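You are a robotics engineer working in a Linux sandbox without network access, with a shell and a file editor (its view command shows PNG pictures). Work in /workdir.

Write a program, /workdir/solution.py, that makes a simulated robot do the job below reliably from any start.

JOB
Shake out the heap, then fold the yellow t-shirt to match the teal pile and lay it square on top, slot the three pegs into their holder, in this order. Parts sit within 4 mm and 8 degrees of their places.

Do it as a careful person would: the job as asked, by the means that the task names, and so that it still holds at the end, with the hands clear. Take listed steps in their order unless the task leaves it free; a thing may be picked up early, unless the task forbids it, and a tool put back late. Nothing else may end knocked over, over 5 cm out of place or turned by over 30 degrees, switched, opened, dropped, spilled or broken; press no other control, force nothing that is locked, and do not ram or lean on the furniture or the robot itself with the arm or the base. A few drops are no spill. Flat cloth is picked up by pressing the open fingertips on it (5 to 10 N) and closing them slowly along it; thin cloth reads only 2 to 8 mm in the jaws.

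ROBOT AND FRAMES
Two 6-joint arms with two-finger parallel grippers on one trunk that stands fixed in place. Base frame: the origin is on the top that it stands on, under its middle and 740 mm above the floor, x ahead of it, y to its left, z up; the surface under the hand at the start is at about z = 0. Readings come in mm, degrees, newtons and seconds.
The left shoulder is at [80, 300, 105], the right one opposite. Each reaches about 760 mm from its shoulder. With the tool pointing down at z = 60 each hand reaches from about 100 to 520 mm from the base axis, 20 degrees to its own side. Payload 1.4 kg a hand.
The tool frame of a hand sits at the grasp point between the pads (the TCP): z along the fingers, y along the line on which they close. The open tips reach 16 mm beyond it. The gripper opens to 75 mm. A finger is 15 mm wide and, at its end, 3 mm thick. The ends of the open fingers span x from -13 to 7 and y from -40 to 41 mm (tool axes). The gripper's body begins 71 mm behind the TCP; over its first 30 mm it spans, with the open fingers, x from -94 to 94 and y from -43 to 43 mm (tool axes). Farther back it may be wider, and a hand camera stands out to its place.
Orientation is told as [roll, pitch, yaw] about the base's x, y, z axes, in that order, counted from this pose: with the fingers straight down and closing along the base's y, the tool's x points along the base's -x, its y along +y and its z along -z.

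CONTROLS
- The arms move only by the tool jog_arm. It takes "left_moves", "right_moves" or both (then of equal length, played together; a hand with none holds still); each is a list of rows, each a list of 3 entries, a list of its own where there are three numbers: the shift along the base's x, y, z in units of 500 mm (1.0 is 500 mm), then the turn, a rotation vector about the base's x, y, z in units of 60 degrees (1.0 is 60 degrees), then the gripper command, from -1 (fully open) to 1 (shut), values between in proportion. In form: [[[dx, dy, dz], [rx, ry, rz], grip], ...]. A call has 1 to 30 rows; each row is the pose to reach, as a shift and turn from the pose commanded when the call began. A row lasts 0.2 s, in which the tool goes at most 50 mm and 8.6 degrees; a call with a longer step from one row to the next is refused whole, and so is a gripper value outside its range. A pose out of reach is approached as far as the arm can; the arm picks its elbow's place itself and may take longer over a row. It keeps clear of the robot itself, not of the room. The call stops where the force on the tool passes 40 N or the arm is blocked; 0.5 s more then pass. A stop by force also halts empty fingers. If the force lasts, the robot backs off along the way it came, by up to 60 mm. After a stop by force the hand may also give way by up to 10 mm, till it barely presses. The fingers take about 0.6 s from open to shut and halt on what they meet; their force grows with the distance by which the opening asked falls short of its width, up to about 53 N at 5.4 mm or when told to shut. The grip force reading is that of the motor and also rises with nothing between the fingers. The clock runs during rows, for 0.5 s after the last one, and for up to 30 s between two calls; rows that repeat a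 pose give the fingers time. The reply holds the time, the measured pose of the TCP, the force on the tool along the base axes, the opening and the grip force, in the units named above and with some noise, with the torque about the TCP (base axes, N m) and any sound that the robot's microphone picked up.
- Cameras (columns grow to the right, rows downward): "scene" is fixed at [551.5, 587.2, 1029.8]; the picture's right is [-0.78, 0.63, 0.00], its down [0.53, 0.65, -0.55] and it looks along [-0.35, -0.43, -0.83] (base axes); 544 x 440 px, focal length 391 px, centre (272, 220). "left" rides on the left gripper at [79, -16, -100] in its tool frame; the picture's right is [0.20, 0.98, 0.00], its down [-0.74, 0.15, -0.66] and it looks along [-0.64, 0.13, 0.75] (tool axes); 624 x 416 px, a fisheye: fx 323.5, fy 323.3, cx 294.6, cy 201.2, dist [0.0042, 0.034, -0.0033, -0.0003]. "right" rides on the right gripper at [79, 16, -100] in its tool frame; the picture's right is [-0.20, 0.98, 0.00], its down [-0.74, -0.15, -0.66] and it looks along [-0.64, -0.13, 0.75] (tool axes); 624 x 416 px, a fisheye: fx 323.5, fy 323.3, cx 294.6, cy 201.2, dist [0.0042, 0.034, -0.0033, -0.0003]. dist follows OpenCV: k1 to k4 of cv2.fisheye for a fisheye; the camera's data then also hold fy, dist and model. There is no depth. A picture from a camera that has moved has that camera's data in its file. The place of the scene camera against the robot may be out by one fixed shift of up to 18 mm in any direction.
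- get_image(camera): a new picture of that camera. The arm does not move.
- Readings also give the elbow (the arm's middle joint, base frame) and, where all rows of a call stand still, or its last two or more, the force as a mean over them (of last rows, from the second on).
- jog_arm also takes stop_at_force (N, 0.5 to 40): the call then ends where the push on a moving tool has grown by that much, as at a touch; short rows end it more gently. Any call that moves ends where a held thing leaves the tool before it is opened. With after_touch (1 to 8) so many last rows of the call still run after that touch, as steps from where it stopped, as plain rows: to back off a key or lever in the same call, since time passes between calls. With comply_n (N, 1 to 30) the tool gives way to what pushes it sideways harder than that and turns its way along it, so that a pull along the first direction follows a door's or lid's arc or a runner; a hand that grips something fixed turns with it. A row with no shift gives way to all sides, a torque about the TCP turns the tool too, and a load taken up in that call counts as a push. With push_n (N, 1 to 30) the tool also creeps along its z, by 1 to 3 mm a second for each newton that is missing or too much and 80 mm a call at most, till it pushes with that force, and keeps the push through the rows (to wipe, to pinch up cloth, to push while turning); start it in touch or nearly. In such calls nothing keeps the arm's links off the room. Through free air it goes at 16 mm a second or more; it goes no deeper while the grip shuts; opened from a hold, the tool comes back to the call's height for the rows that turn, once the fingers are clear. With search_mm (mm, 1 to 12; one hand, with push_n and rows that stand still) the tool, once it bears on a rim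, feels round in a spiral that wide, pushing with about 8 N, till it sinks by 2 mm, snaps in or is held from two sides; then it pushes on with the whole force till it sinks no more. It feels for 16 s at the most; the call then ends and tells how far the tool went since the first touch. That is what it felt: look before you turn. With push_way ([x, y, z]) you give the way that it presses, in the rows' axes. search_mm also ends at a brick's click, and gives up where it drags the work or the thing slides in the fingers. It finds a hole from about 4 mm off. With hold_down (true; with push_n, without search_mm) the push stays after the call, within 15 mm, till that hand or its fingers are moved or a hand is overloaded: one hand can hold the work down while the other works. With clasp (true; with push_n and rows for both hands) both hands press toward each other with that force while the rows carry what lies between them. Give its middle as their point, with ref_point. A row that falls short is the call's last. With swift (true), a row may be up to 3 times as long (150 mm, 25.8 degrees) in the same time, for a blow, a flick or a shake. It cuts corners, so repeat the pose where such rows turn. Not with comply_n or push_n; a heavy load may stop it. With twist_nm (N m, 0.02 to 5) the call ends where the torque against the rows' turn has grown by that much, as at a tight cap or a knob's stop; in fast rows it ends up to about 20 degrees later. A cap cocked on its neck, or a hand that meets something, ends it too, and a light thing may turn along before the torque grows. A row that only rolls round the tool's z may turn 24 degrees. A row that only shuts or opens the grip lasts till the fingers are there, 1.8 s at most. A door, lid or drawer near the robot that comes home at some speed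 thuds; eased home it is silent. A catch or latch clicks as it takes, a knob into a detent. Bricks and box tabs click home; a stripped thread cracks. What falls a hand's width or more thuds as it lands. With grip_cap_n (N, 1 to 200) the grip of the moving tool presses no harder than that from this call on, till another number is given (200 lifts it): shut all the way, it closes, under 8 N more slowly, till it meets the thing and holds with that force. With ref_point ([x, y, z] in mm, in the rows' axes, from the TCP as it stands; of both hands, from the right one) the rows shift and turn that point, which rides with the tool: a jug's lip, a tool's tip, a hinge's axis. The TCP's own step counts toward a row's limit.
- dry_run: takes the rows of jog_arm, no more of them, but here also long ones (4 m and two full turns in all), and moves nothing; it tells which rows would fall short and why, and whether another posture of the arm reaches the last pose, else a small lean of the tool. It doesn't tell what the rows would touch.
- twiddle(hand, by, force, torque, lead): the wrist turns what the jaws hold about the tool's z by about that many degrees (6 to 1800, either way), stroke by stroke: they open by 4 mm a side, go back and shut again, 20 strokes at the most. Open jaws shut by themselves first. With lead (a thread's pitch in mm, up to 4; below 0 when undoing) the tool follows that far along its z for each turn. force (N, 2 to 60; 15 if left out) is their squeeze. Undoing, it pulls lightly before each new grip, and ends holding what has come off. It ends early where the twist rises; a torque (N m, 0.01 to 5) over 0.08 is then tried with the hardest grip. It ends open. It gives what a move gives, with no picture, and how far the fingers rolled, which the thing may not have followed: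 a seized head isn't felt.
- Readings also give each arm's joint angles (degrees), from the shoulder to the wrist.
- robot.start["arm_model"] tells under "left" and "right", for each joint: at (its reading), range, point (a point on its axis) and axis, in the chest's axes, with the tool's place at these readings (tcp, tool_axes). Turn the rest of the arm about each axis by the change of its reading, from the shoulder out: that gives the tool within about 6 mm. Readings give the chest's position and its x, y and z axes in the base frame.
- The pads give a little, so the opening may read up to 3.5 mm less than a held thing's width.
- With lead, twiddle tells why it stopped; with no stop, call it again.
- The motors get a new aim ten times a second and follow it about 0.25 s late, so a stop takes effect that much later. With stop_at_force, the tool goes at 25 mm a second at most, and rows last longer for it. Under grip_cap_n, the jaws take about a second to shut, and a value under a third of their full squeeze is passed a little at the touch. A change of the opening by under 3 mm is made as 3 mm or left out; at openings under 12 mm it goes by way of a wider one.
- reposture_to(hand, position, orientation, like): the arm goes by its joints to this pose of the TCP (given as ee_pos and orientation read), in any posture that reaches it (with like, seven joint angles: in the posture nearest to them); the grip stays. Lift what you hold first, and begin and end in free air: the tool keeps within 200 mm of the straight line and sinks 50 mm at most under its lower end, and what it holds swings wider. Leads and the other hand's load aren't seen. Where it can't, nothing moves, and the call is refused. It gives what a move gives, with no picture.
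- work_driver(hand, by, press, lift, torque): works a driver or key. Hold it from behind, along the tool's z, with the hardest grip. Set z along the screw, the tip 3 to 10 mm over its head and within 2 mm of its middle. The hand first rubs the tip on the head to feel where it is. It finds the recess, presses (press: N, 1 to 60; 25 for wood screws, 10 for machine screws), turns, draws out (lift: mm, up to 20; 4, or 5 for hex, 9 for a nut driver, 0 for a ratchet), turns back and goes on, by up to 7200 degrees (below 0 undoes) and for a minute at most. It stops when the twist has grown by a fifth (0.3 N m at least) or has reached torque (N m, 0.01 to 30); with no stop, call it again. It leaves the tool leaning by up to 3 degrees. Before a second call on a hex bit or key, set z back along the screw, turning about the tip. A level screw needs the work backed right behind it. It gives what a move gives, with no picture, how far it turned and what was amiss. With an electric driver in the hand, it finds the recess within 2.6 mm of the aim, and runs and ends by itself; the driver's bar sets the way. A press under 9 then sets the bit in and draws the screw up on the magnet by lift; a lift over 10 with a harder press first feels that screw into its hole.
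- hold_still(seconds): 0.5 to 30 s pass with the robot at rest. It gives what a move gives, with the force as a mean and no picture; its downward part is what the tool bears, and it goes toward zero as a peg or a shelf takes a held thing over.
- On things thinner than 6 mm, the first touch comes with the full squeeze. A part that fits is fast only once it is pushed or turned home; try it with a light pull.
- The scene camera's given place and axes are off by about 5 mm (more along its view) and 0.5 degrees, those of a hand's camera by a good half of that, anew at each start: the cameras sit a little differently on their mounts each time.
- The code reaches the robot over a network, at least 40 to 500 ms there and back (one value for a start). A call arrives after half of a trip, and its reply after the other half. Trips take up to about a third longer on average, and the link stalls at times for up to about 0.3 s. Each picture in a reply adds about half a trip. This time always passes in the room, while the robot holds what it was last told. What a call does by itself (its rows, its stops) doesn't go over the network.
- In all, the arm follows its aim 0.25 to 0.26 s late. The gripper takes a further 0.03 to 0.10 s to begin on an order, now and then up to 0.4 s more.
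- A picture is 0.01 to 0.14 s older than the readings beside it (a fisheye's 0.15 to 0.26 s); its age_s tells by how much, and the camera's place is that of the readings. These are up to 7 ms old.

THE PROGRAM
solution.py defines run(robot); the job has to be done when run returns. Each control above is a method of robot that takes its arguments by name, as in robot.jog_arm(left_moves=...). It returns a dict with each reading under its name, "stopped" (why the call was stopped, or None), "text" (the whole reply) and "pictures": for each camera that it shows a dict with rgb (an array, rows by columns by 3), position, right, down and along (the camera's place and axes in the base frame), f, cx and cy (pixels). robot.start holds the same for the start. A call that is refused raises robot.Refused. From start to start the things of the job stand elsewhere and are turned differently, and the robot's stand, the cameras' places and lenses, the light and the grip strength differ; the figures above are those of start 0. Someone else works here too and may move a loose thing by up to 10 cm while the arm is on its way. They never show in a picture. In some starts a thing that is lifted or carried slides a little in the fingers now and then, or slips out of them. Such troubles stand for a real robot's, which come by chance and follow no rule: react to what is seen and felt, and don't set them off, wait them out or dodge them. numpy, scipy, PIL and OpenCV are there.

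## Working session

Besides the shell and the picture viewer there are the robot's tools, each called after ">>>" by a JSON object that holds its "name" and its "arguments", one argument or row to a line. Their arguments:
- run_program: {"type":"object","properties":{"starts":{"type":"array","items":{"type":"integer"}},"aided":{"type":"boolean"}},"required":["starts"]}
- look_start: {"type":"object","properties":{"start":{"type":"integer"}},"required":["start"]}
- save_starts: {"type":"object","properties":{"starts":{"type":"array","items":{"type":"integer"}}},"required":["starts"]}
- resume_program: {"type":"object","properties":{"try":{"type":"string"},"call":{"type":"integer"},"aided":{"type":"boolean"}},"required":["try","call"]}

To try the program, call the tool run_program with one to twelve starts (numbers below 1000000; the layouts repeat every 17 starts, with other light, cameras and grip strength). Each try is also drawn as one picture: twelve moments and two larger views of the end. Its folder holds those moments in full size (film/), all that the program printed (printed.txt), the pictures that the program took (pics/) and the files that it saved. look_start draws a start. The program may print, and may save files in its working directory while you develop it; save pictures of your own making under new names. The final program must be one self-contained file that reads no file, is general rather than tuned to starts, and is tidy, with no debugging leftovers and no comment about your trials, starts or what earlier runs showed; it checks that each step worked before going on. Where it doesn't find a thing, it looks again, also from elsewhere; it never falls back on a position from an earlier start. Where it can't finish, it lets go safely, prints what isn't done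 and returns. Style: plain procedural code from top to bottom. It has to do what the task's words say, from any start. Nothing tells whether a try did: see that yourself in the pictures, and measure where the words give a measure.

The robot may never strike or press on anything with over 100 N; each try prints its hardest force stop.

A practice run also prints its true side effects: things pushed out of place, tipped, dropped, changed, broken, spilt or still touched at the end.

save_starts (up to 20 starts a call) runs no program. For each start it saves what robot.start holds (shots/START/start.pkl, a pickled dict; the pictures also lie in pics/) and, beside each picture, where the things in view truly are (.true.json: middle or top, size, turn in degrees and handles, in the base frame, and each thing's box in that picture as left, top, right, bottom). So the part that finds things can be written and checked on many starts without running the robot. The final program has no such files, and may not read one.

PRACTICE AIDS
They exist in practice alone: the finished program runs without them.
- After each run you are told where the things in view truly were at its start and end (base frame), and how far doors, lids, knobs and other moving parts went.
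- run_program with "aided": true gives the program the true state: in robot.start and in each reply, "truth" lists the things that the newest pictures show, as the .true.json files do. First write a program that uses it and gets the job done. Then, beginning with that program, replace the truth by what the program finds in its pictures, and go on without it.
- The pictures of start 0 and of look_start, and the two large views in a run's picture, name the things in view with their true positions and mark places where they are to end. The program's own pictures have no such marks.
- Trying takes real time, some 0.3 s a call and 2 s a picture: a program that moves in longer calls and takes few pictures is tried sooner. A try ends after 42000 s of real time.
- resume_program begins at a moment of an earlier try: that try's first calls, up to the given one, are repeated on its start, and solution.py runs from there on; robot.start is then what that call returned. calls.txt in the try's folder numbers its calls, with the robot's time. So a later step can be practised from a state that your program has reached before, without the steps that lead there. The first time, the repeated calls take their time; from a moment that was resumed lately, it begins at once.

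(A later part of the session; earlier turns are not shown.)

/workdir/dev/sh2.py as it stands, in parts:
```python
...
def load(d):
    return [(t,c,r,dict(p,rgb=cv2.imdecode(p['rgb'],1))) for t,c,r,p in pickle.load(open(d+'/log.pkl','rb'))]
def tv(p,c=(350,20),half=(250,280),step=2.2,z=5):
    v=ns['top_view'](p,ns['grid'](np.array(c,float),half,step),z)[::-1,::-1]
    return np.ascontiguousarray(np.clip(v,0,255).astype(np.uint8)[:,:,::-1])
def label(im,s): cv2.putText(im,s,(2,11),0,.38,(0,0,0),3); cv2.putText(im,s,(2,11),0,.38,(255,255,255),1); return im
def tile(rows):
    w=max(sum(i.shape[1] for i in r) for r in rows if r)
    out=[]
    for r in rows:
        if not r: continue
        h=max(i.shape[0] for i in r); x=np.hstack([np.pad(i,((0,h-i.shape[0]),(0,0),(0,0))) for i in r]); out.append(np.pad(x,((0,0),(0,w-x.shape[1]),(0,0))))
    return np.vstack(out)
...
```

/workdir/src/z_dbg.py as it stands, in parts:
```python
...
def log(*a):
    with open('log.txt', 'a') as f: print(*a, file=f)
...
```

```bash
cd /workdir/runs; grep -E "TRUTH #|  line|edges|FOLD|  half |cuff|  fold " 034_start25/log.txt | grep -v "red" | cut -c1-330 | head -40
```

```text
  TRUTH #2 {'centre': [347.0, 174.0, 33.0], 'corners': [[319.0, 286.0, 6.0], [253.0, 192.0, 18.0], [421.0, 75.0, 5.0], [447.0, 125.0, 1.0]], 'top_z': 115.0, 'own_corners': [[412.0, 177.0, 2.0], [357.0, 179.0, 1.0], [319.0, 272.0, 1.0], [404.0, 96.0, 6.0]], 'lies_open': 0.2, 'neck': [265.0, 180.0, 2.0]}
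  TRUTH #10 {'centre': [347.0, 174.0, 33.0], 'corners': [[319.0, 286.0, 6.0], [253.0, 192.0, 18.0], [421.0, 75.0, 5.0], [447.0, 125.0, 1.0]], 'top_z': 115.0, 'own_corners': [[412.0, 177.0, 2.0], [357.0, 179.0, 1.0], [319.0, 272.0, 1.0], [404.0, 96.0, 6.0]], 'lies_open': 0.2, 'neck': [265.0, 180.0, 2.0]}
  line [447. 192.] 168.4 width 124.0 length 175.0
  TRUTH #29 {'centre': [463.0, 19.0, 7.0], 'corners': [[551.0, 244.0, 3.0], [292.0, 181.0, 12.0], [281.0, -114.0, 10.0], [554.0, -230.0, 12.0]], 'top_z': 28.0, 'own_corners': [[281.0, -114.0, 10.0], [296.0, 177.0, 3.0], [528.0, 250.0, 4.0], [547.0, -218.0, 3.0]], 'lies_open': 0.65, 'neck': [439.0, 11.0, 6.0]}
  line [303.  56.] -5.2 width 320.0 length 301.0
  TRUTH #45 {'centre': [386.0, 10.0, 4.0], 'corners': [[164.0, 171.0, 2.0], [159.0, -139.0, 5.0], [485.0, -230.0, 10.0], [521.0, 206.0, 31.0]], 'top_z': 35.0, 'own_corners': [[159.0, -139.0, 5.0], [164.0, 171.0, 2.0], [526.0, 195.0, 11.0], [479.0, -217.0, 12.0]], 'lies_open': 0.95, 'neck': [581.0, 12.0, 2.0]}
  line [171.  32.] -0.9 width 330.0 length 454.0
  TRUTH #50 {'centre': [386.0, 10.0, 4.0], 'corners': [[164.0, 171.0, 2.0], [159.0, -139.0, 5.0], [485.0, -230.0, 10.0], [521.0, 206.0, 31.0]], 'top_z': 35.0, 'own_corners': [[159.0, -139.0, 5.0], [164.0, 171.0, 2.0], [526.0, 195.0, 11.0], [479.0, -217.0, 12.0]], 'lies_open': 0.95, 'neck': [581.0, 12.0, 2.0]}
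  TRUTH #90 {'centre': [386.0, 10.0, 4.0], 'corners': [[164.0, 171.0, 2.0], [159.0, -139.0, 5.0], [485.0, -230.0, 10.0], [521.0, 206.0, 31.0]], 'top_z': 35.0, 'own_corners': [[159.0, -139.0, 5.0], [164.0, 171.0, 2.0], [526.0, 195.0, 11.0], [479.0, -217.0, 12.0]], 'lies_open': 0.95, 'neck': [581.0, 12.0, 2.0]}
  cuff 370.0 220.0
  fold left start [497. 205.   5.] goal [498.   9.  17.]
  fold right start [177. 162.  11.] goal [178.  47.  15.]
  TRUTH #109 {'centre': [377.0, -15.0, 6.0], 'corners': [[155.0, 102.0, 2.0], [155.0, -133.0, 2.0], [480.0, -214.0, 11.0], [589.0, 73.0, 6.0]], 'top_z': 29.0, 'own_corners': [[155.0, -133.0, 2.0], [158.0, 45.0, 18.0], [505.0, -11.0, 10.0], [474.0, -201.0, 13.0]], 'lies_open': 0.7, 'neck': [573.0, 25.0, 5.0]}
  edges left [86, 88, 87, 87, 80, 76, 72]
  cuff 325.0 222.0
  fold right start [ 468. -187.    5.] goal [466.  54.  17.]
  fold left start [ 177. -119.   10.] goal [176. -16.  15.]
  TRUTH #126 {'centre': [377.0, 16.0, 8.0], 'corners': [[586.0, 88.0, 6.0], [149.0, 92.0, 2.0], [159.0, -73.0, 6.0], [565.0, -54.0, 14.0]], 'top_z': 31.0, 'own_corners': [[160.0, -6.0, 11.0], [156.0, 26.0, 21.0], [504.0, -1.0, 12.0], [476.0, 67.0, 17.0]], 'lies_open': 0.47, 'neck': [573.0, 38.0, 3.0]}
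  edges right [89, 87, 82, 76, 71, 71, 69]
  edges left [77, 77, 82, 86, 85, 85, 83]
  half aside -9.0 span 100.0 length 446.0 line 203.0
  fold left start [557.  75.   9.] goal [115.  63.  24.]
  fold right start [541. -24.   9.] goal [132. -36.  24.]
  TRUTH #138 {'centre': [213.0, 1.0, 14.0], 'corners': [[111.0, 88.0, 16.0], [102.0, -58.0, 25.0], [297.0, -92.0, 14.0], [323.0, 72.0, 14.0]], 'top_z': 38.0, 'own_corners': [[127.0, -8.0, 10.0], [124.0, 30.0, 14.0], [166.0, -13.0, 17.0], [206.0, 32.0, 18.0]], 'lies_open': 0.25, 'neck': [111.0, 43.0, 11.0]}
  FOLD [199.  -3.] -4.2 221.0 174.0 larger [-0. -7.] out [1. 1. 7. 1.] fill 0.93 collar 0.78 25.0
  TRUTH #143 {'centre': [213.0, 1.0, 14.0], 'corners': [[111.0, 88.0, 16.0], [102.0, -58.0, 25.0], [297.0, -92.0, 14.0], [323.0, 72.0, 14.0]], 'top_z': 38.0, 'own_corners': [[127.0, -8.0, 10.0], [124.0, 30.0, 14.0], [166.0, -13.0, 17.0], [206.0, 32.0, 18.0]], 'lies_open': 0.25, 'neck': [111.0, 43.0, 11.0]}
  TRUTH #158 {'centre': [196.0, -474.0, 181.0], 'corners': [[252.0, -390.0, 228.0], [158.0, -396.0, 98.0], [107.0, -539.0, 145.0], [264.0, -512.0, 236.0]], 'top_z': 265.0, 'own_corners': [[147.0, -506.0, 114.0], [161.0, -448.0, 88.0], [162.0, -494.0, 145.0], [183.0, -456.0, 171.0]], 'lies_open': 0.13, 'neck': [148.0, -457.0, 89.
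  FOLD [ 274. -465.] 4.1 221.0 184.0 larger [1. 3.] out [ 1.  3. 12.  9.] fill 0.89 collar 2.3 28.0
  TRUTH #170 {'centre': [287.0, -470.0, 64.0], 'corners': [[373.0, -380.0, 67.0], [176.0, -390.0, 59.0], [190.0, -552.0, 75.0], [386.0, -540.0, 67.0]], 'top_z': 88.0, 'own_corners': [[200.0, -509.0, 59.0], [186.0, -449.0, 56.0], [236.0, -489.0, 67.0], [268.0, -442.0, 68.0]], 'lies_open': 0.24, 'neck': [177.0, -451.0, 54.0]}
  TRUTH #173 {'centre': [287.0, -470.0, 64.0], 'corners': [[373.0, -380.0, 67.0], [176.0, -390.0, 59.0], [190.0, -552.0, 75.0], [386.0, -540.0, 67.0]], 'top_z': 88.0, 'own_corners': [[200.0, -509.0, 59.0], [186.0, -449.0, 56.0], [236.0, -489.0, 67.0], [268.0, -442.0, 68.0]], 'lies_open': 0.24, 'neck': [177.0, -451.0, 54.0]}
  TRUTH #184 {'centre': [348.0, -26.0, 19.0], 'corners': [[381.0, 160.0, 22.0], [242.0, -109.0, 2.0], [362.0, -148.0, 18.0], [420.0, 149.0, 6.0]], 'top_z': 67.0, 'own_corners': [[372.0, 81.0, 1.0], [392.0, 157.0, 21.0], [313.0, -54.0, 10.0], [312.0, 48.0, 16.0]], 'lies_open': 0.29, 'neck': [262.0, -104.0, 2.0]}
  line [278.  38.] -22.1 width 202.0 length 166.0
  TRUTH #199 {'centre': [444.0, -85.0, 12.0], 'corners': [[350.0, 59.0, 12.0], [362.0, -246.0, 13.0], [523.0, -194.0, 15.0], [541.0, 155.0, 11.0]], 'top_z': 48.0, 'own_corners': [[359.0, 55.0, 2.0], [513.0, 169.0, 9.0], [325.0, -58.0, 1.0], [362.0, -194.0, 10.0]], 'lies_open': 0.45, 'neck': [447.0, -241.0, 22.0]}
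  line [ 351. -139.] 43.0 width 325.0 length 347.0
  TRUTH #221 {'centre': [350.0, 60.0, 14.0], 'corners': [[253.0, 216.0, 5.0], [293.0, -156.0, 11.0], [345.0, -155.0, 17.0], [441.0, 216.0, 16.0]], 'top_z': 47.0, 'own_corners': [[264.0, 214.0, 3.0], [384.0, 152.0, 2.0], [310.0, 204.0, 14.0], [295.0, -91.0, 11.0]], 'lies_open': 0.41, 'neck': [285.0, -49.0, 21.0]}
  line [251.   1.] 36.3 width 268.0 length 280.0
  TRUTH #236 {'centre': [498.0, 0.0, 6.0], 'corners': [[572.0, 202.0, 11.0], [480.0, 242.0, 10.0], [466.0, -246.0, 12.0], [589.0, -215.0, 6.0]], 'top_z': 32.0, 'own_corners': [[323.0, 50.0, 2.0], [488.0, 219.0, 9.0], [406.0, 102.0, 24.0], [474.0, -239.0, 15.0]], 'lies_open': 0.56, 'neck': [502.0, -134.0, 7.0]}
  line [409. 174.] -60.8 width 267.0 length 418.0
  TRUTH #250 {'centre': [388.0, 31.0, 10.0], 'corners': [[248.0, 149.0, 3.0], [211.0, -97.0, 7.0], [527.0, -167.0, 12.0], [521.0, 146.0, 9.0]], 'top_z': 39.0, 'own_corners': [[524.0, -157.0, 10.0], [433.0, 102.0, 39.0], [406.0, 144.0, 1.0], [229.0, -99.0, 8.0]], 'lies_open': 0.59, 'neck': [250.0, 97.0, 2.0]}
  line [529.   3.] 167.0 width 300.0 length 316.0
```

```bash
cd /workdir; cat dev/sh2.py; cat dev/ed.py; cat dev/stk2.py; ls runs/034_start25 | head -80
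```

```text
# sh2.py out pattern-of-tags runs...   top views (scene + survey) per run, one row per run
import sys,pickle,cv2,numpy as np,re,os
ns={}; exec(open('/workdir/src/a_arm.py').read()+open('/workdir/src/b_see.py').read()+open('/workdir/src/e_pegs.py').read(),ns)
def load(d):
    return [(t,c,r,dict(p,rgb=cv2.imdecode(p['rgb'],1))) for t,c,r,p in pickle.load(open(d+'/log.pkl','rb'))]
def tv(p,c=(350,20),half=(250,280),step=2.2,z=5):
    v=ns['top_view'](p,ns['grid'](np.array(c,float),half,step),z)[::-1,::-1]
    return np.ascontiguousarray(np.clip(v,0,255).astype(np.uint8)[:,:,::-1])
def label(im,s): cv2.putText(im,s,(2,11),0,.38,(0,0,0),3); cv2.putText(im,s,(2,11),0,.38,(255,255,255),1); return im
def tile(rows):
    w=max(sum(i.shape[1] for i in r) for r in rows if r)
    out=[]
    for r in rows:
        if not r: continue
        h=max(i.shape[0] for i in r); x=np.hstack([np.pad(i,((0,h-i.shape[0]),(0,0),(0,0))) for i in r]); out.append(np.pad(x,((0,0),(0,w-x.shape[1]),(0,0))))
    return np.vstack(out)
if __name__=='__main__':
    out,pat=sys.argv[1:3]; step=float(os.environ.get('STEP',2.2)); a,b=map(int,os.environ.get('SL','0,99').split(',')); per=int(os.environ.get('PER',1))
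    c=eval(os.environ.get('C','350,20')); half=eval(os.environ.get('H','250,280')); z=float(os.environ.get('Z',5))
    rows=[]
    for d in sys.argv[3:]:
        rows.append([label(tv(p,c,half,step,z),'%s #%d %s'%(d.split('start')[-1],r['n'],t[:14])) for t,cm,r,p in [e for e in load(d) if re.search(pat,e[0]+'_'+e[1])][a:b]])
    rows=[sum(rows[i:i+per],[]) for i in range(0,len(rows),per)]
    cv2.imwrite(out,tile(rows),[1,88])
import re
A,B,C,D,P=['/workdir/src/%s.py'%n for n in ('a_arm','b_see','c_cloth','d_shirt','e_pegs')]
def sub(f,a,b,cnt=1):
    s=open(f).read(); assert s.count(a)>=1,(f,a); open(f,'w').write(s.replace(a,b) if cnt==0 else s.replace(a,b,cnt))
def redef(f,name,new):
    s=open(f).read(); m=re.search(r'^def %s\(.*?(?=^\n\n\S|\Z)'%name,s,re.S|re.M); assert m,name
    open(f,'w').write(s[:m.start()]+new.lstrip('\n')+s[m.end()+(2 if not new else 0):])
# stk2.py out runs... : stack with pile outline (blue) and yellow mask outline (magenta)
import sys; sys.path.insert(0,'/workdir/dev')
from sh2 import *
ims=[]
for d in sys.argv[2:]:
    L=load(d); Pp=None
    for t,c,r,p in L:
        if t.endswith('stack.see_pile') and c=='right': Pp=p
        if 'stack_fault' in t:
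            ctr0=np.array(Pp['position'][:2]); P=ns['footprint'](Pp,ns['teal'],(280,-430),330,2,(38,)); ctr,u=ns['box_of'](P)[:2]; v=ns['left_of'](u); st=.75; n=199.5*st
            im=tv(p,ctr,(n,n),st,58)
            px=lambda P:np.int32(np.round(200-(np.array(P)[...,:2]-ctr)/st))[...,::-1].copy()
            Y=ns['footprint'](p,ns['deep_yellow'],ctr,200,2,(58,))
            for Q,col in ((P,(255,0,0)),(Y,(255,0,255))):
                m=np.uint8(ns['raster'](Q,ctr,200,2)); G=ns['grid'](ctr,200,2)
                for k in cv2.findContours(m,cv2.RETR_EXTERNAL,cv2.CHAIN_APPROX_NONE)[0]: cv2.polylines(im,[px(G[k[:,0,1],k[:,0,0]])],True,col,1)
            ims.append(label(im,'%s #%d'%(d.split('start')[-1],r['n'])))
cv2.imwrite(sys.argv[1],tile([ims[i:i+4] for i in range(0,len(ims),4)]))
calls.txt
film.png
log.pkl
log.txt
printed.txt
solution.py
v002_see_pile_scene.jpg
v005_see_pile.see_folded.look_down_right.jpg
v008_choose_lane.look_down_right.jpg
v010_fold_and_stack.shake_out.see_shirt_scene.jpg
v013_fold_and_stack.shake_out.take_heap_left.jpg
v015_fold_and_stack.shake_out.take_heap_left.jpg
v016_fold_and_stack.shake_out.take_heap_right.jpg
v029_fold_and_stack.shake_out.see_shirt_scene.jpg
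v032_fold_and_stack.shake_out.front_is_up_left.jpg
v034_fold_and_stack.shake_out.lay_in_lane_left.jpg
v035_fold_and_stack.shake_out.lay_in_lane_right.jpg
v037_fold_and_stack.shake_out.lay_in_lane_left.jpg
v038_fold_and_stack.shake_out.lay_in_lane_right.jpg
v045_fold_and_stack.shake_out.see_shirt_scene.jpg
v048_fold_and_stack.shake_out.front_is_up_left.jpg
v050_fold_and_stack.calibrate_scene.jpg
v053_fold_and_stack.calibrate.look_down_left.jpg
v056_fold_and_stack.calibrate.look_down_left.jpg
v059_fold_and_stack.calibrate.look_down_left.jpg
v062_fold_and_stack.calibrate.look_down_left.jpg
v065_fold_and_stack.calibrate.look_down_left.jpg
v068_fold_and_stack.calibrate.look_down_left.jpg
v072_fold_and_stack.calibrate.look_down_right.jpg
v075_fold_and_stack.calibrate.look_down_right.jpg
v078_fold_and_stack.calibrate.look_down_right.jpg
v081_fold_and_stack.calibrate.look_down_right.jpg
v084_fold_and_stack.calibrate.look_down_right.jpg
v087_fold_and_stack.calibrate.look_down_right.jpg
v090_fold_and_stack.fold_sides.see_shirt_scene.jpg
v093_fold_and_stack.fold_sides.fold_side_right.jpg
v098_fold_and_stack.fold_sides.fold_side_left.jpg
v103_fold_and_stack.fold_sides.fold_side_left.jpg
v109_fold_and_stack.fold_sides.see_shirt_scene.jpg
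v112_fold_and_stack.fold_sides.sharpened_right.jpg
v115_fold_and_stack.fold_sides.fold_side_left.jpg
v120_fold_and_stack.fold_sides.fold_side_right.jpg
v126_fold_and_stack.fold_sides.see_shirt_scene.jpg
v129_fold_and_stack.fold_sides.sharpened_right.jpg
v131_fold_and_stack.fold_in_half.take_left.jpg
v132_fold_and_stack.fold_in_half.take_right.jpg
v138_fold_and_stack.fold_in_half.see_shirt_scene.jpg
v141_fold_and_stack.fold_in_half.see_folded_right.jpg
v143_fold_and_stack.stack.see_pile_scene.jpg
v146_fold_and_stack.stack.see_pile_right.jpg
v148_fold_and_stack.stack.take_packet_left.jpg
v152_fold_and_stack.stack.take_packet_right.jpg
v158_fold_and_stack.stack_scene.jpg
v169_fold_and_stack.stack_fault.see_folded_right.jpg
v170_job_scene.jpg
v173_undo_scene.jpg
v175_undo.take.pinch_right.jpg
v184_fold_and_stack.shake_out.see_shirt_scene.jpg
v186_fold_and_stack.shake_out.take_heap_left.jpg
v187_fold_and_stack.shake_out.take_heap_right.jpg
v199_fold_and_stack.shake_out.see_shirt_scene.jpg
v202_fold_and_stack.shake_out.front_is_up_left.jpg
v204_fold_and_stack.shake_out.lay_crosswise_left.jpg
v205_fold_and_stack.shake_out.lay_crosswise_right.jpg
v210_fold_and_stack.shake_out.lay_crosswise_left.jpg
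v221_fold_and_stack.shake_out.see_shirt_scene.jpg
v223_fold_and_stack.shake_out.take_heap_left.jpg
v224_fold_and_stack.shake_out.take_heap_right.jpg
v236_fold_and_stack.shake_out.see_shirt_scene.jpg
v238_fold_and_stack.shake_out.take_heap_left.jpg
v239_fold_and_stack.shake_out.take_heap_right.jpg
v250_fold_and_stack.shake_out.see_shirt_scene.jpg
v253_fold_and_stack.shake_out.front_is_up_left.jpg
v255_fold_and_stack.shake_out.lay_in_lane_left.jpg
v256_fold_and_stack.shake_out.lay_in_lane_right.jpg
v263_fold_and_stack.shake_out.see_shirt_scene.jpg
v265_fold_and_stack.shake_out.lay_in_lane_left.jpg
v266_fold_and_stack.shake_out.lay_in_lane_right.jpg
v273_fold_and_stack.shake_out.see_shirt_scene.jpg
v275_fold_and_stack.shake_out.lay_in_lane_left.jpg
```

```bash
cd /workdir; cat > /tmp/neck.py <<'E'
import re,glob,numpy as np,ast
rows=[]
for d in sorted(glob.glob('runs/03[1-4]_*')):
    try: L=open(d+'/log.txt').read().split('\n')
    except: continue
    T=None; seq=[]; cuffs=[]
    for l in L:
        m=re.match(r"  TRUTH #\d+ (\{.*\})",l)
        if m: T=ast.literal_eval(m[1])
        if l.startswith('  cuff'): seq.append(T); cuffs.append(l.split()[1:])
        if l.startswith('  half aside') and len(seq)==2: seq.append(T)
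        if l.startswith('  stack {') and len(seq)==3: seq.append(T); break
    if len(seq)<3: continue
    oc=np.array(seq[0]['own_corners'])[:,:2]; hem=oc[:2].mean(0); n0=np.array(seq[0]['neck'][:2]); u=(n0-hem)/np.linalg.norm(n0-hem); v=np.array([-u[1],u[0]])
    hd=oc[1]-oc[0]; hd/=np.linalg.norm(hd); hd*=np.sign(hd@v)
    f=lambda p:np.round([(np.array(p[:2])-hem)@u,(np.array(p[:2])-hem)@v]).astype(int)
    c=np.array(seq[2]['corners']); cc=np.array([f(p) for p in c]); top=cc[np.argsort(-cc[:,0])[:2]]; bot=cc[np.argsort(cc[:,0])[:2]]
    print(d[5:], 'hemskew %.1f'%np.degrees(np.arcsin(hd@u)), 'cuffs',[f(p).tolist() for p in sorted(oc[2:],key=lambda p:-p@v)], 'neck',*[f(s['neck']) for s in seq[:3]], 'top',sorted(top[:,1].tolist()),'bot',sorted(bot[:,1].tolist()))
    rows.append([f(seq[1]['neck'])[1],f(seq[2]['neck'])[1],top[:,1].mean(),bot[:,1].mean()])
print(np.mean(rows,0),np.std(rows,0))
E
python /tmp/neck.py
```

```text
031_start1 hemskew -0.8 cuffs [[320, 225], [301, -159]] neck [420   0] [415   4] [410   1] top [-74, 77] bot [-91, 52]
031_start13 hemskew 0.8 cuffs [[324, 220], [293, -177]] neck [418   0] [414   3] [412   2] top [-93, 76] bot [-95, 75]
031_start15 hemskew 0.5 cuffs [[323, 235], [296, -173]] neck [424   0] [419   4] [417   3] top [-91, 54] bot [-85, 83]
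031_start16 hemskew 2.0 cuffs [[321, 231], [284, -172]] neck [418   0] [415   2] [411   6] top [-48, 82] bot [-92, 84]
031_start18 hemskew 2.2 cuffs [[303, 208], [288, -183]] neck [416   0] [414   0] [412   8] top [-61, 74] bot [-84, 70]
031_start21 hemskew -0.2 cuffs [[304, 192], [321, -171]] neck [418   0] [415   2] [414  -2] top [-72, 85] bot [-88, 85]
031_start25 hemskew -0.2 cuffs [[320, 223], [309, -219]] neck [421   0] [421   3] [418  14] top [-64, 91] bot [-79, 70]
031_start30 hemskew 1.2 cuffs [[317, 165], [314, -199]] neck [419   0] [419   0] [413  -1] top [-86, 66] bot [-92, 65]
031_start32 hemskew 1.7 cuffs [[300, 203], [289, -158]] neck [417   0] [415   1] [413  -3] top [-85, 75] bot [-70, 74]
031_start33 hemskew 0.6 cuffs [[315, 225], [312, -222]] neck [419   0] [416   1] [410  -3] top [-57, 73] bot [-86, 79]
031_start4 hemskew -0.4 cuffs [[306, 196], [287, -181]] neck [423   0] [419   3] [418  11] top [-78, 76] bot [-91, 83]
031_start8 hemskew 0.6 cuffs [[365, 180], [294, -195]] neck [420   0] [417   2] [416  10] top [-67, 79] bot [-83, 85]
032_start0 hemskew -2.2 cuffs [[341, 154], [334, -222]] neck [404   0] [402   0] [402   7] top [-62, 91] bot [-85, 79]
032_start1 hemskew -0.0 cuffs [[316, 226], [299, -192]] neck [418   0] [415   4] [412   3] top [-67, 80] bot [-86, 61]
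032_start11 hemskew 2.1 cuffs [[324, 227], [310, -223]] neck [410   0] [408  -3] [406  -5] top [-77, 90] bot [-83, 70]
032_start12 hemskew 1.3 cuffs [[291, 170], [296, -176]] neck [421   0] [416   3] [414   9] top [-87, 63] bot [-84, 86]
032_start13 hemskew -1.4 cuffs [[293, 193], [298, -192]] neck [414   0] [413   2] [409   0] top [-77, 77] bot [-91, 70]
032_start14 hemskew -0.2 cuffs [[342, 189], [336, -195]] neck [404   0] [404   0] [402  -2] top [-73, 82] bot [-75, 91]
032_start2 hemskew 1.7 cuffs [[357, 121], [317, -229]] neck [423   0] [422   0] [420  -1] top [-55, 86] bot [-85, 93]
032_start3 hemskew 0.3 cuffs [[358, 151], [329, -241]] neck [421   0] [420   0] [417  -1] top [-54, 80] bot [-91, 71]
032_start4 hemskew 1.3 cuffs [[293, 210], [325, -243]] neck [413   0] [409   3] [409  -1] top [-76, 79] bot [-83, 87]
032_start5 hemskew -0.9 cuffs [[351, 154], [311, -178]] neck [418   0] [417   1] [414  -1] top [-89, 54] bot [-91, 65]
032_start9 hemskew 1.9 cuffs [[344, 128], [335, -211]] neck [403   0] [401   2] [400   2] top [-83, 75] bot [-78, 87]
033_start0 hemskew -3.4 cuffs [[328, 131], [339, -233]] neck [415   0] [404   8] [406  11] top [-66, 80] bot [-96, 62]
033_start1 hemskew -0.1 cuffs [[310, 218], [314, -167]] neck [421   0] [418   2] [417  12] top [-58, 65] bot [-83, 73]
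033_start10 hemskew -4.8 cuffs [[338, 144], [318, -232]] neck [401   0] [400   1] [400  -1] top [-72, 91] bot [-96, 67]
033_start11 hemskew -0.8 cuffs [[342, 179], [318, -230]] neck [417   0] [416   0] [415  -1] top [-54, 73] bot [-92, 72]
033_start15 hemskew 1.2 cuffs [[299, 177], [315, -232]] neck [419   0] [418   0] [414  -3] top [-78, 71] bot [-84, 79]
033_start2 hemskew 2.0 cuffs [[315, 205], [338, -167]] neck [414   0] [413   0] [412   4] top [-69, 77] bot [-99, 66]
033_start3 hemskew 3.1 cuffs [[359, 124], [333, -198]] neck [409   0] [407   0] [410   9] top [-93, 60] bot [-74, 81]
033_start4 hemskew 0.9 cuffs [[321, 226], [295, -152]] neck [421   0] [419   2] [419   2] top [-78, 75] bot [-74, 95]
033_start6 hemskew 17.8 cuffs [[322, 136], [259, -170]] neck [386   0] [385   0] [385   2] top [-74, 57] bot [-62, 86]
033_start7 hemskew 0.4 cuffs [[357, 149], [341, -153]] neck [416   0] [417  -7] [418  -2] top [-86, 71] bot [-82, 76]
033_start8 hemskew 0.3 cuffs [[336, 244], [308, -202]] neck [419   0] [404  12] [402  12] top [-76, 63] bot [-79, 74]
033_start9 hemskew 3.4 cuffs [[331, 229], [330, -202]] neck [410   0] [407   1] [406   1] top [-69, 75] bot [-73, 81]
034_start14 hemskew -0.4 cuffs [[327, 232], [346, -191]] neck [414   0] [403  13] [403  12] top [-66, 62] bot [-78, 75]
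034_start18 hemskew -1.0 cuffs [[331, 244], [302, -178]] neck [413   0] [411   5] [410   5] top [-56, 73] bot [-92, 70]
034_start2 hemskew 1.4 cuffs [[350, 157], [331, -218]] neck [414   0] [412   1] [411  -2] top [-51, 77] bot [-93, 70]
034_start25 hemskew 0.4 cuffs [[363, 182], [320, -230]] neck [420   0] [411  13] [411  26] top [-66, 76] bot [-89, 76]
034_start29 hemskew 1.0 cuffs [[317, 216], [325, -218]] neck [415   0] [406  12] [408  19] top [-64, 73] bot [-90, 63]
034_start32 hemskew 3.3 cuffs [[310, 196], [297, -213]] neck [415   0] [414   0] [410  -3] top [-56, 44] bot [-86, 73]
034_start5 hemskew -2.0 cuffs [[322, 234], [295, -172]] neck [419   0] [415   3] [413   2] top [-71, 79] bot [-95, 72]
[ 2.45238095  3.83333333  1.52380952 -4.86904762] [3.95331314 6.66517841 8.94490569 7.45706722]
```

```bash
cd /workdir; cat > /tmp/v1.py <<'E'
import sys; sys.path.insert(0,'/workdir/dev')
from sh2 import *
rows=[]
for d in sys.argv[2:]:
    L=load(d); r=[]
    fl=[e for e in L if 'fold_sides.see_shirt' in e[0]][:1]+[e for e in L if 'sharpened' in e[0]][:2]
    for t,c,rr,p in fl: r.append(label(tv(p,(380,10),(250,260 if c=='scene' else (230 if len(r)==1 else 130)),1.6,6),'%s #%d'%(d.split('start')[-1],rr['n'])))
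    for t,c,rr,p in [e for e in L if 'fold_in_half.see_folded' in e[0]][:1]: r.append(tv(p,(210,0),(150,130),0.96,18))
    rows.append(r)
cv2.imwrite(sys.argv[1],tile(rows),[1,88])
E
python /tmp/v1.py /tmp/a.jpg runs/034_start{25,29,14,2,32}
```

```text
(no output)
```

View /tmp/a.jpg

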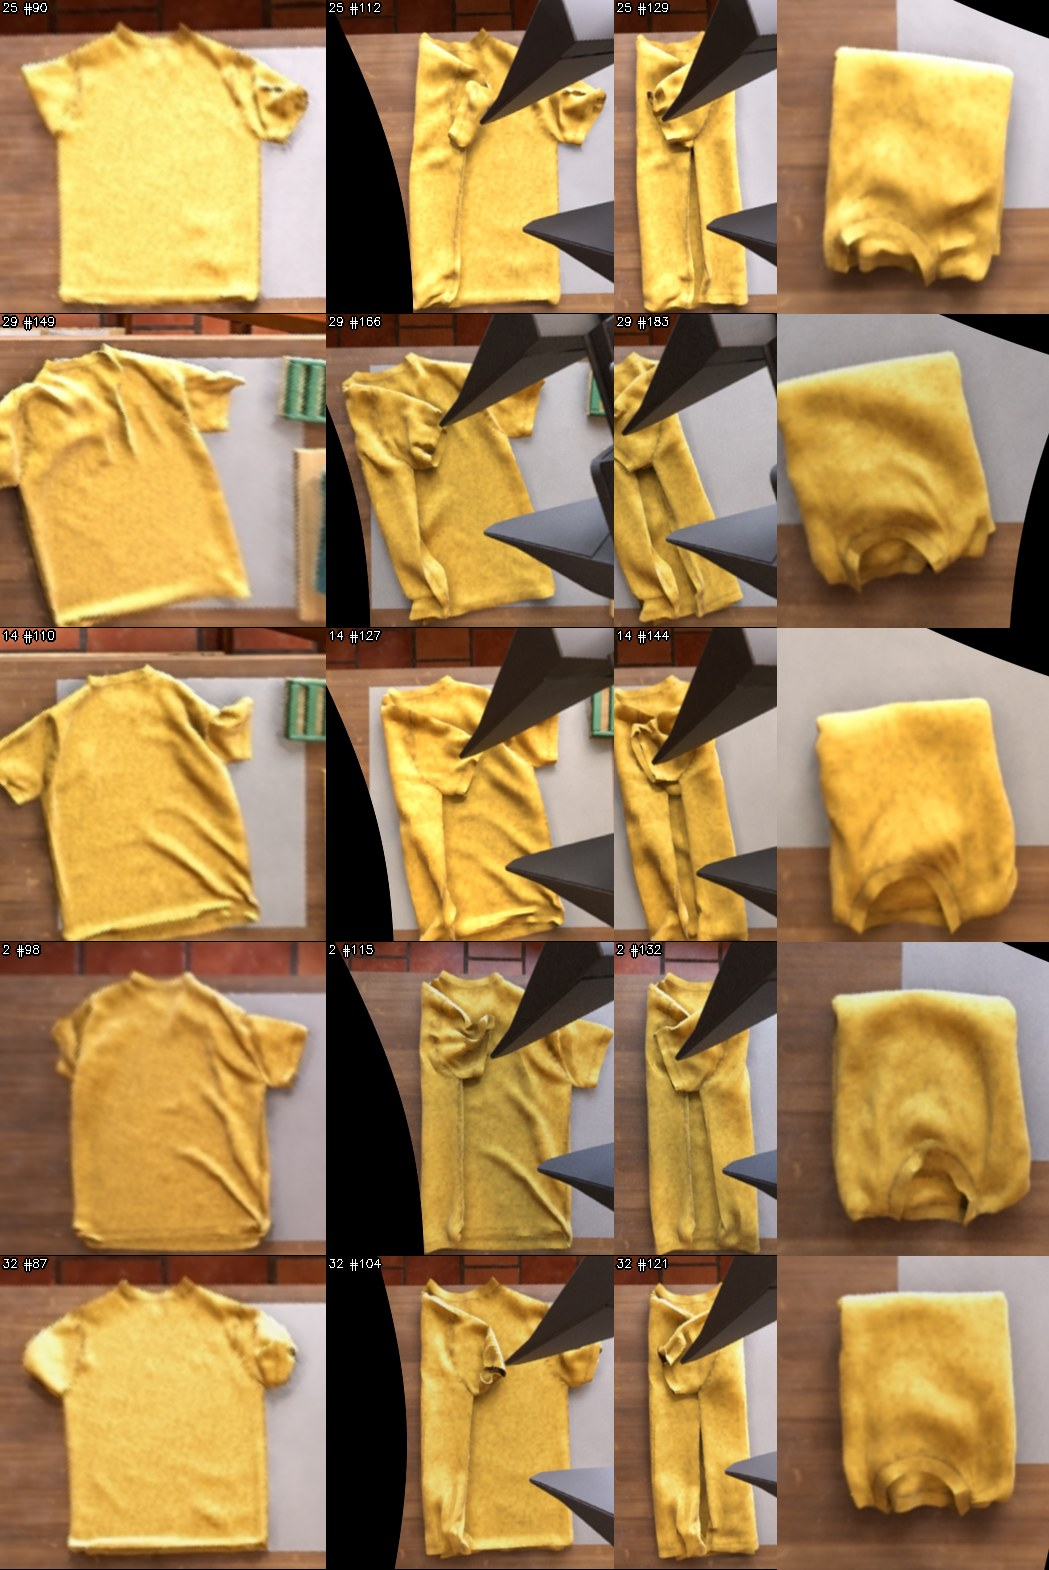

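```bash
cd /workdir/runs; grep -n "" 034_start5/log.txt | sed -n '/WAY hem/,/WAY ends/p' | grep -v TRUTH | cut -c1-210 | head -120
```

```text
108:  WAY hem
109:  fly [-40, -28, -28, -20, -20]
110:#40 fold_and_stack.shake_out.take_heap t 72.0 wall 1490  
111:    left [526.7 224.8  63.7] err [ 4. -2.  4.] [-5.5, -17.7, -42.8] F [-4.6, 0.2, -0.8] w 41.4
112:  refine left [531. 224.] guess [0. 0.] shift [-10.   2.] agreed 0.92
113:    snap -1
114:#42 fold_and_stack.shake_out.take_heap t 73.5 wall 1512  
115:    left [515.4 223.5   6.1] err [-2.  1. -0.] [-5.9, -15.2, -43.9] F [2.5, -0.2, 0.5] w 41.4
116:#43 fold_and_stack.shake_out.take_heap t 76.2 wall 1596  
117:    left [507.8 214.3   2.3] err [ 7.  5. -2.] [-3.7, -16.0, -44.9] F [-1.1, 3.3, 6.4] w 3.2
118:#44 fold_and_stack.shake_out.take_heap t 78.0 wall 1655  
119:    left [396.7  91.9   8.8] err [-4. -4. -3.] [-5.6, -15.7, -44.6] F [2.7, -0.7, 2.7] w 3.2
120:#45 fold_and_stack.shake_out.take_heap t 80.1 wall 1725  
121:    left [415.3 111.9  65.1] err [-2. -0. -5.] [-5.6, -16.0, -43.7] F [-1.3, 0.2, -2.1] w 19.1
122:  fly [-40, -28, -28, -20, -20]
123:#46 fold_and_stack.shake_out.take_heap t 83.2 wall 1741  
124:    left [ -7.2 676.3 152.2] err [-1.  2.  2.] [0.0, -14.3, 99.6] F [0.1, -4.3, -3.1] w 19.1
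125:    right [ 146.  -537.3  152.1] err [ 0. -2.  2.] [0.1, -13.7, -69.8] F [-1.5, 2.7, -1.9] w 26.3
128:  fly [-40, -28, -28, -20, -20]
129:#48 fold_and_stack.shake_out.take_heap t 86.8 wall 1761  
130:    left [293.2 124.4  52.6] err [ 0. -4. -5.] [-7.4, -0.2, 46.4] F [-0.6, -0.2, 0.7] w 41.0
131:    right [418.4  80.2  62.5] err [ 6.  1. -4.] [21.5, -31.0, 27.3] F [-3.7, -2.3, 0.0] w 43.2
132:  refine left [290. 131.] guess [0. 0.] shift [-8. 10.] agreed 0.96
133:    snap -2
134:  refine right [450.  97.] guess [0. 0.] shift [18. 18.] agreed 0.78
135:    snap -12
136:  fly [-40, -28, -28, -20, -20]
137:#51 fold_and_stack.shake_out.take_heap t 89.2 wall 1810  
138:    left [286.4 137.4  61. ] err [ 2. -3.  4.] [-7.6, -0.4, 46.8] F [0.4, 0.2, 0.7] w 41.0
139:    right [463.6  74.3  67.4] err [-3. -1.  3.] [11.8, -40.9, 46.7] F [-4.7, -2.9, -1.5] w 43.2
140:  refine left [289. 132.] guess [-8. 10.] shift [-8. 10.] agreed 0.97
141:    snap 1
142:  refine right [458. 106.] guess [18. 18.] shift [ 8. 52.] agreed 0.78
143:    snap -12
144:  fly [-40, -28, -28, -20, -20]
145:#54 fold_and_stack.shake_out.take_heap t 91.7 wall 1821  
146:    left [278.2 142.8  54.6] err [-6.  4. -3.] [-7.8, -2.1, 46.9] F [-0.5, 1.1, 0.4] w 41.0
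147:    right [475.  123.2  68.1] err [1. 1. 3.] [12.5, -48.4, 68.7] F [0.5, -1.3, 1.2] w 43.2
148:  refine left [290. 132.] guess [-8. 10.] shift [-8. 10.] agreed 0.95
149:    snap 0
150:  refine right [467. 114.] guess [ 8. 52.] shift [-18.  75.] agreed 0.94
151:#57 fold_and_stack.shake_out.take_heap t 94.2 wall 1840  
152:    left [291.7 137.6   8.3] err [5. 0. 4.] [-7.2, -0.9, 46.9] F [-0.2, -0.3, 1.3] w 41.0
153:    right [446.3 156.6  21.8] err [-1. -1.  0.] [43.0, -33.1, 28.4] F [1.4, 0.0, 2.0] w 43.2
154:#58 fold_and_stack.shake_out.take_heap t 96.9 wall 1919  
155:    left [301.9 122.5   2.8] err [-5. -1. -3.] [-7.1, 0.7, 46.5] F [-1.2, 2.4, 8.8] w 3.6
156:    right [434.7 168.8   3.6] err [ 5. -0. -4.] [44.1, -34.1, 27.6] F [4.2, -4.9, 7.3] w 0.0
157:MISS ['right']
158:#59 fold_and_stack.shake_out.take_heap t 98.9 wall 1970  
159:    right [447.4 190.1  55.3] err [ -5.   3. -13.] [50.4, -36.5, 26.4] F [-4.0, -2.8, -0.7] w 15.8
160:  fly [77, 89, 89, 97, 97]
161:#60 fold_and_stack.shake_out.take_heap t 100.6 wall 2018  ['right hand out of reach, approached as far as the arm can: row 4 (row 4: the arm would meet the other arm; short by 16.0 mm and 12.0 degrees)', 't
162:    right [478.7 193.1 131.6] err [33. 63. 55.] [-34.9, -60.2, 130.1] F [15.0, 18.0, -9.6] w 56.5
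163:#61 fold_and_stack.shake_out.take_heap t 101.9 wall 2055 stopped in row 3 (right hand): the force on the tool passed its limit at 42 N (the readings are from after the stop) (hand on the other arm); the com
164:    right [482.1 182.5 141.8] err [36. 52. 66.] [-27.6, -64.2, 123.1] F [5.2, 3.9, 1.4] w 57.2
165:  refine right [467. 114.] guess [-18.  75.] shift [-18.  75.] agreed 0.0
166:SETBACK Setback('the cloth is not where it was seen')
167:#63 fold_and_stack.shake_out.put_down t 104.2 wall 2115  ['hardest press of base, trunk or arm so far: 38 N']
168:    left [323.3  98.8  71. ] err [-2.  3. -2.] [-16.6, -10.2, 47.0] F [0.3, 1.2, -1.4] w 33.5
169:  fly [-39, -20, -27, -19, -19]
170:#64 fold_and_stack.shake_out.see_shirt t 107.7 wall 2124  ['hardest press of base, trunk or arm so far: 38 N']
171:    left [ -2.1 672.4 145.4] err [ 4. -2. -5.] [0.5, -14.2, 100.4] F [0.8, -3.3, -2.3] w 33.5
172:    right [ 144.7 -534.5  147.1] err [-1.  0. -3.] [0.8, -13.9, -70.0] F [1.1, -2.2, 2.0] w 57.2
175:  hem [505. -51.] -164.0 -161.7 fit 0.86 width 344.0 length 187.0
176:  line [505. -52.] 177.5 width 233.0 length 213.0
177:  WAY ends
```

```bash
cd /workdir/runs; for d in 03[234]_*; do echo -n "$d: "; awk '/^span/{s=$2;t=$4;e=$6} /WAY/{printf "%s ", $2} /  hem /{if(s){printf "(%.0f t%.0f e%.0f) [%s fit %s] ", s,t,e,$(NF-6),$(NF-4); s=0}}' $d/log.txt; echo; done | cut -c1-420
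```

```text
032_start0: (489 t2 e10) [1.7 fit 1.05] 
032_start1: (490 t5 e10) [-3.3 fit 1.05] 
032_start11: (481 t3 e4) [4.4 fit 1.05] 
032_start12: (481 t2 e3) [1.8 fit 1.05] 
032_start13: (490 t3 e11) [-3.7 fit 1.05] 
032_start14: (487 t4 e13) [4.9 fit 1.05] 
032_start2: (457 t6 e15) [2.3 fit 1.05] 
032_start3: (490 t4 e12) [2.2 fit 1.05] 
032_start4: (482 t2 e2) [-2.5 fit 1.05] 
032_start5: (448 t10 e22) [4.6 fit 1.02] 
032_start6: (489 t2 e2) [9.6 fit 0.81] (419 t7 e17) [-9.9 fit 1.02] 
032_start9: (482 t3 e4) [1.6 fit 1.03] 
033_start0: ends (488 t6 e13) [1.1 fit 1.05] ends (426 t8 e21) [2.9 fit 0.86] hem (396 t9 e23) [177.4 fit 0.92] ends (491 t3 e8) [25.3 fit 0.77] corner (400 t5 e13) [-97.4 fit 0.9] hem (371 t9 e21) [176.3 fit 0.86] ends (492 t0 e4) [-49.5 fit 0.92] hem 
033_start1: ends (493 t3 e7) [-3.3 fit 1.05] ends (456 t8 e20) [178.9 fit 0.86] hem (394 t10 e27) [-173.7 fit 0.91] ends (484 t6 e17) [15.9 fit 0.88] hem (475 t8 e17) [179.1 fit 0.85] ends (491 t3 e8) [19.4 fit 0.82] hem (354 t8 e27) [81.4 fit 0.96] 
033_start10: ends (489 t2 e3) [0.1 fit 1.05] ends (478 t8 e18) [179.7 fit 0.88] hem (400 t8 e21) [-178.1 fit 0.9] ends (482 t7 e18) [178.5 fit 0.86] hem (402 t10 e26) [178.1 fit 0.91] ends (493 t3 e6) [11.3 fit 0.92] hem (356 t9 e29) [6.2 fit 0.94] ends 
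033_start11: ends (490 t4 e10) [6.4 fit 1.05] ends (389 t9 e29) [5.6 fit 0.87] hem (391 t9 e21) [177.8 fit 0.91] ends (484 t7 e13) [41.5 fit 0.83] hem (482 t2 e1) [-0.7 fit 1.0] 
033_start15: ends (489 t4 e11) [-2.9 fit 1.05] ends (479 t8 e22) [-176.3 fit 0.86] hem (389 t10 e24) [179.1 fit 0.91] ends (475 t8 e19) [179.5 fit 0.86] hem (387 t9 e22) [-178.0 fit 0.91] ends (482 t4 e11) [41.7 fit 0.91] hem (445 t7 e21) [83.2 fit 0.93] ends 
033_start2: ends (458 t6 e16) [-1.5 fit 1.05] ends (474 t10 e25) [176.2 fit 0.88] hem (434 t11 e28) [178.7 fit 0.91] ends (488 t3 e9) [-32.5 fit 0.9] hem (329 t9 e30) [-179.8 fit 1.01] 
033_start3: ends (489 t5 e13) [0.7 fit 1.05] ends (466 t9 e24) [173.1 fit 0.84] hem (398 t9 e22) [-180.0 fit 0.9] ends (487 t6 e9) [-179.0 fit 0.83] hem (414 t7 e20) [-177.4 fit 0.9] ends (494 t3 e3) [-42.3 fit 0.93] hem (344 t8 e26) [-180.0 fit 1.02] 
033_start4: ends (484 t1 e2) [-6.2 fit 1.05] ends (359 t8 e19) [175.3 fit 0.86] hem (427 t10 e25) [174.7 fit 0.9] ends (495 t2 e1) [4.1 fit 0.83] hem (430 t9 e23) [-12.8 fit 0.96] 
033_start6: ends hem (487 t5 e12) [75.2 fit 0.9] ends (495 t1 e1) [-0.4 fit 1.05] ends (471 t8 e18) [-8.6 fit 0.91] hem (414 t7 e18) [-176.6 fit 0.91] ends (486 t4 e8) [-45.0 fit 0.91] hem (352 t10 e27) [177.3 fit 1.05] 
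033_start7: ends (450 t9 e22) [3.8 fit 1.04] ends (432 t7 e16) [11.6 fit 0.84] hem (417 t9 e19) [168.8 fit 0.91] ends (488 t5 e14) [178.6 fit 0.86] hem (407 t9 e22) [-60.6 fit 0.96] 
033_start8: ends (488 t5 e15) [-0.7 fit 1.05] ends (405 t10 e27) [6.7 fit 0.89] hem (374 t7 e19) [13.3 fit 0.88] ends (471 t6 e18) [31.9 fit 0.86] hem (433 t9 e23) [179.4 fit 0.92] ends (493 t4 e5) [21.7 fit 0.89] hem (355 t3 e7) [-164.0 fit 0.87] ends 
033_start9: ends (483 t3 e5) [0.3 fit 1.0] ends (424 t6 e16) [-178.0 fit 0.86] hem (401 t8 e19) [-175.8 fit 0.9] ends (489 t4 e8) [-44.9 fit 0.92] hem (406 t10 e24) [-83.3 fit 0.93] ends (490 t3 e5) [-177.5 fit 0.86] hem (458 t11 e26) [-178.1 fit 0.91] ends 
034_start14: ends (489 t4 e12) [7.0 fit 1.05] 
034_start17: ends (394 t9 e20) [14.4 fit 0.91] hem (497 t1 e1) [107.4 fit 0.85] ends (342 t15 e35) [24.4 fit 0.94] hem (352 t9 e20) [-177.4 fit 0.87] ends (482 t7 e15) [-65.1 fit 0.98] hem (337 t11 e28) [-179.2 fit 0.97] ends (489 t5 e13) [24.8 fit 0.84] hem (398 t9 e25) [80.8 fit 0.94] ends (493 t2 e3) [19.3 fit 0.84] hem (390 t9 e21) [-95.2 fit 0.98] ends (484 t3 e7) [-58.8 fit 0.93] hem 
034_start18: ends (341 t7 e22) [-178.6 fit 0.97] hem ends (427 t8 e19) [-3.6 fit 1.05] 
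034_start2: ends (453 t7 e18) [-0.4 fit 1.05] 
034_start21: 
034_start25: ends (481 t2 e5) [-3.3 fit 1.05] ends (404 t9 e24) [4.5 fit 0.96] ends (479 t8 e19) [-40.8 fit 0.98] hem (338 t11 e25) [-177.5 fit 1.0] 
034_start29: ends (389 t9 e28) [15.3 fit 0.9] hem (335 t8 e24) [2.5 fit 0.94] ends (484 t5 e14) [66.1 fit 0.93] hem (350 t7 e20) [-177.9 fit 1.05] 
034_start30: 
034_start32: ends (482 t3 e5) [-4.4 fit 1.05] 
034_start33: ends (346 t6 e18) [46.6 fit 0.81] hem (417 t10 e25) [-95.8 fit 0.97] ends (497 t2 e3) [23.9 fit 0.86] hem (386 t10 e25) [-0.1 fit 1.0] ends (435 t9 e22) [-16.5 fit 0.92] hem (324 t12 e32) [175.0 fit 1.0] ends (495 t1 e3) [-19.7 fit 0.93] hem (391 t6 e14) [-79.3 fit 0.99] 
034_start5: ends (390 t10 e26) [178.1 fit 0.87] hem ends (477 t5 e17) [1.1 fit 1.05] 
034_start9: 
```

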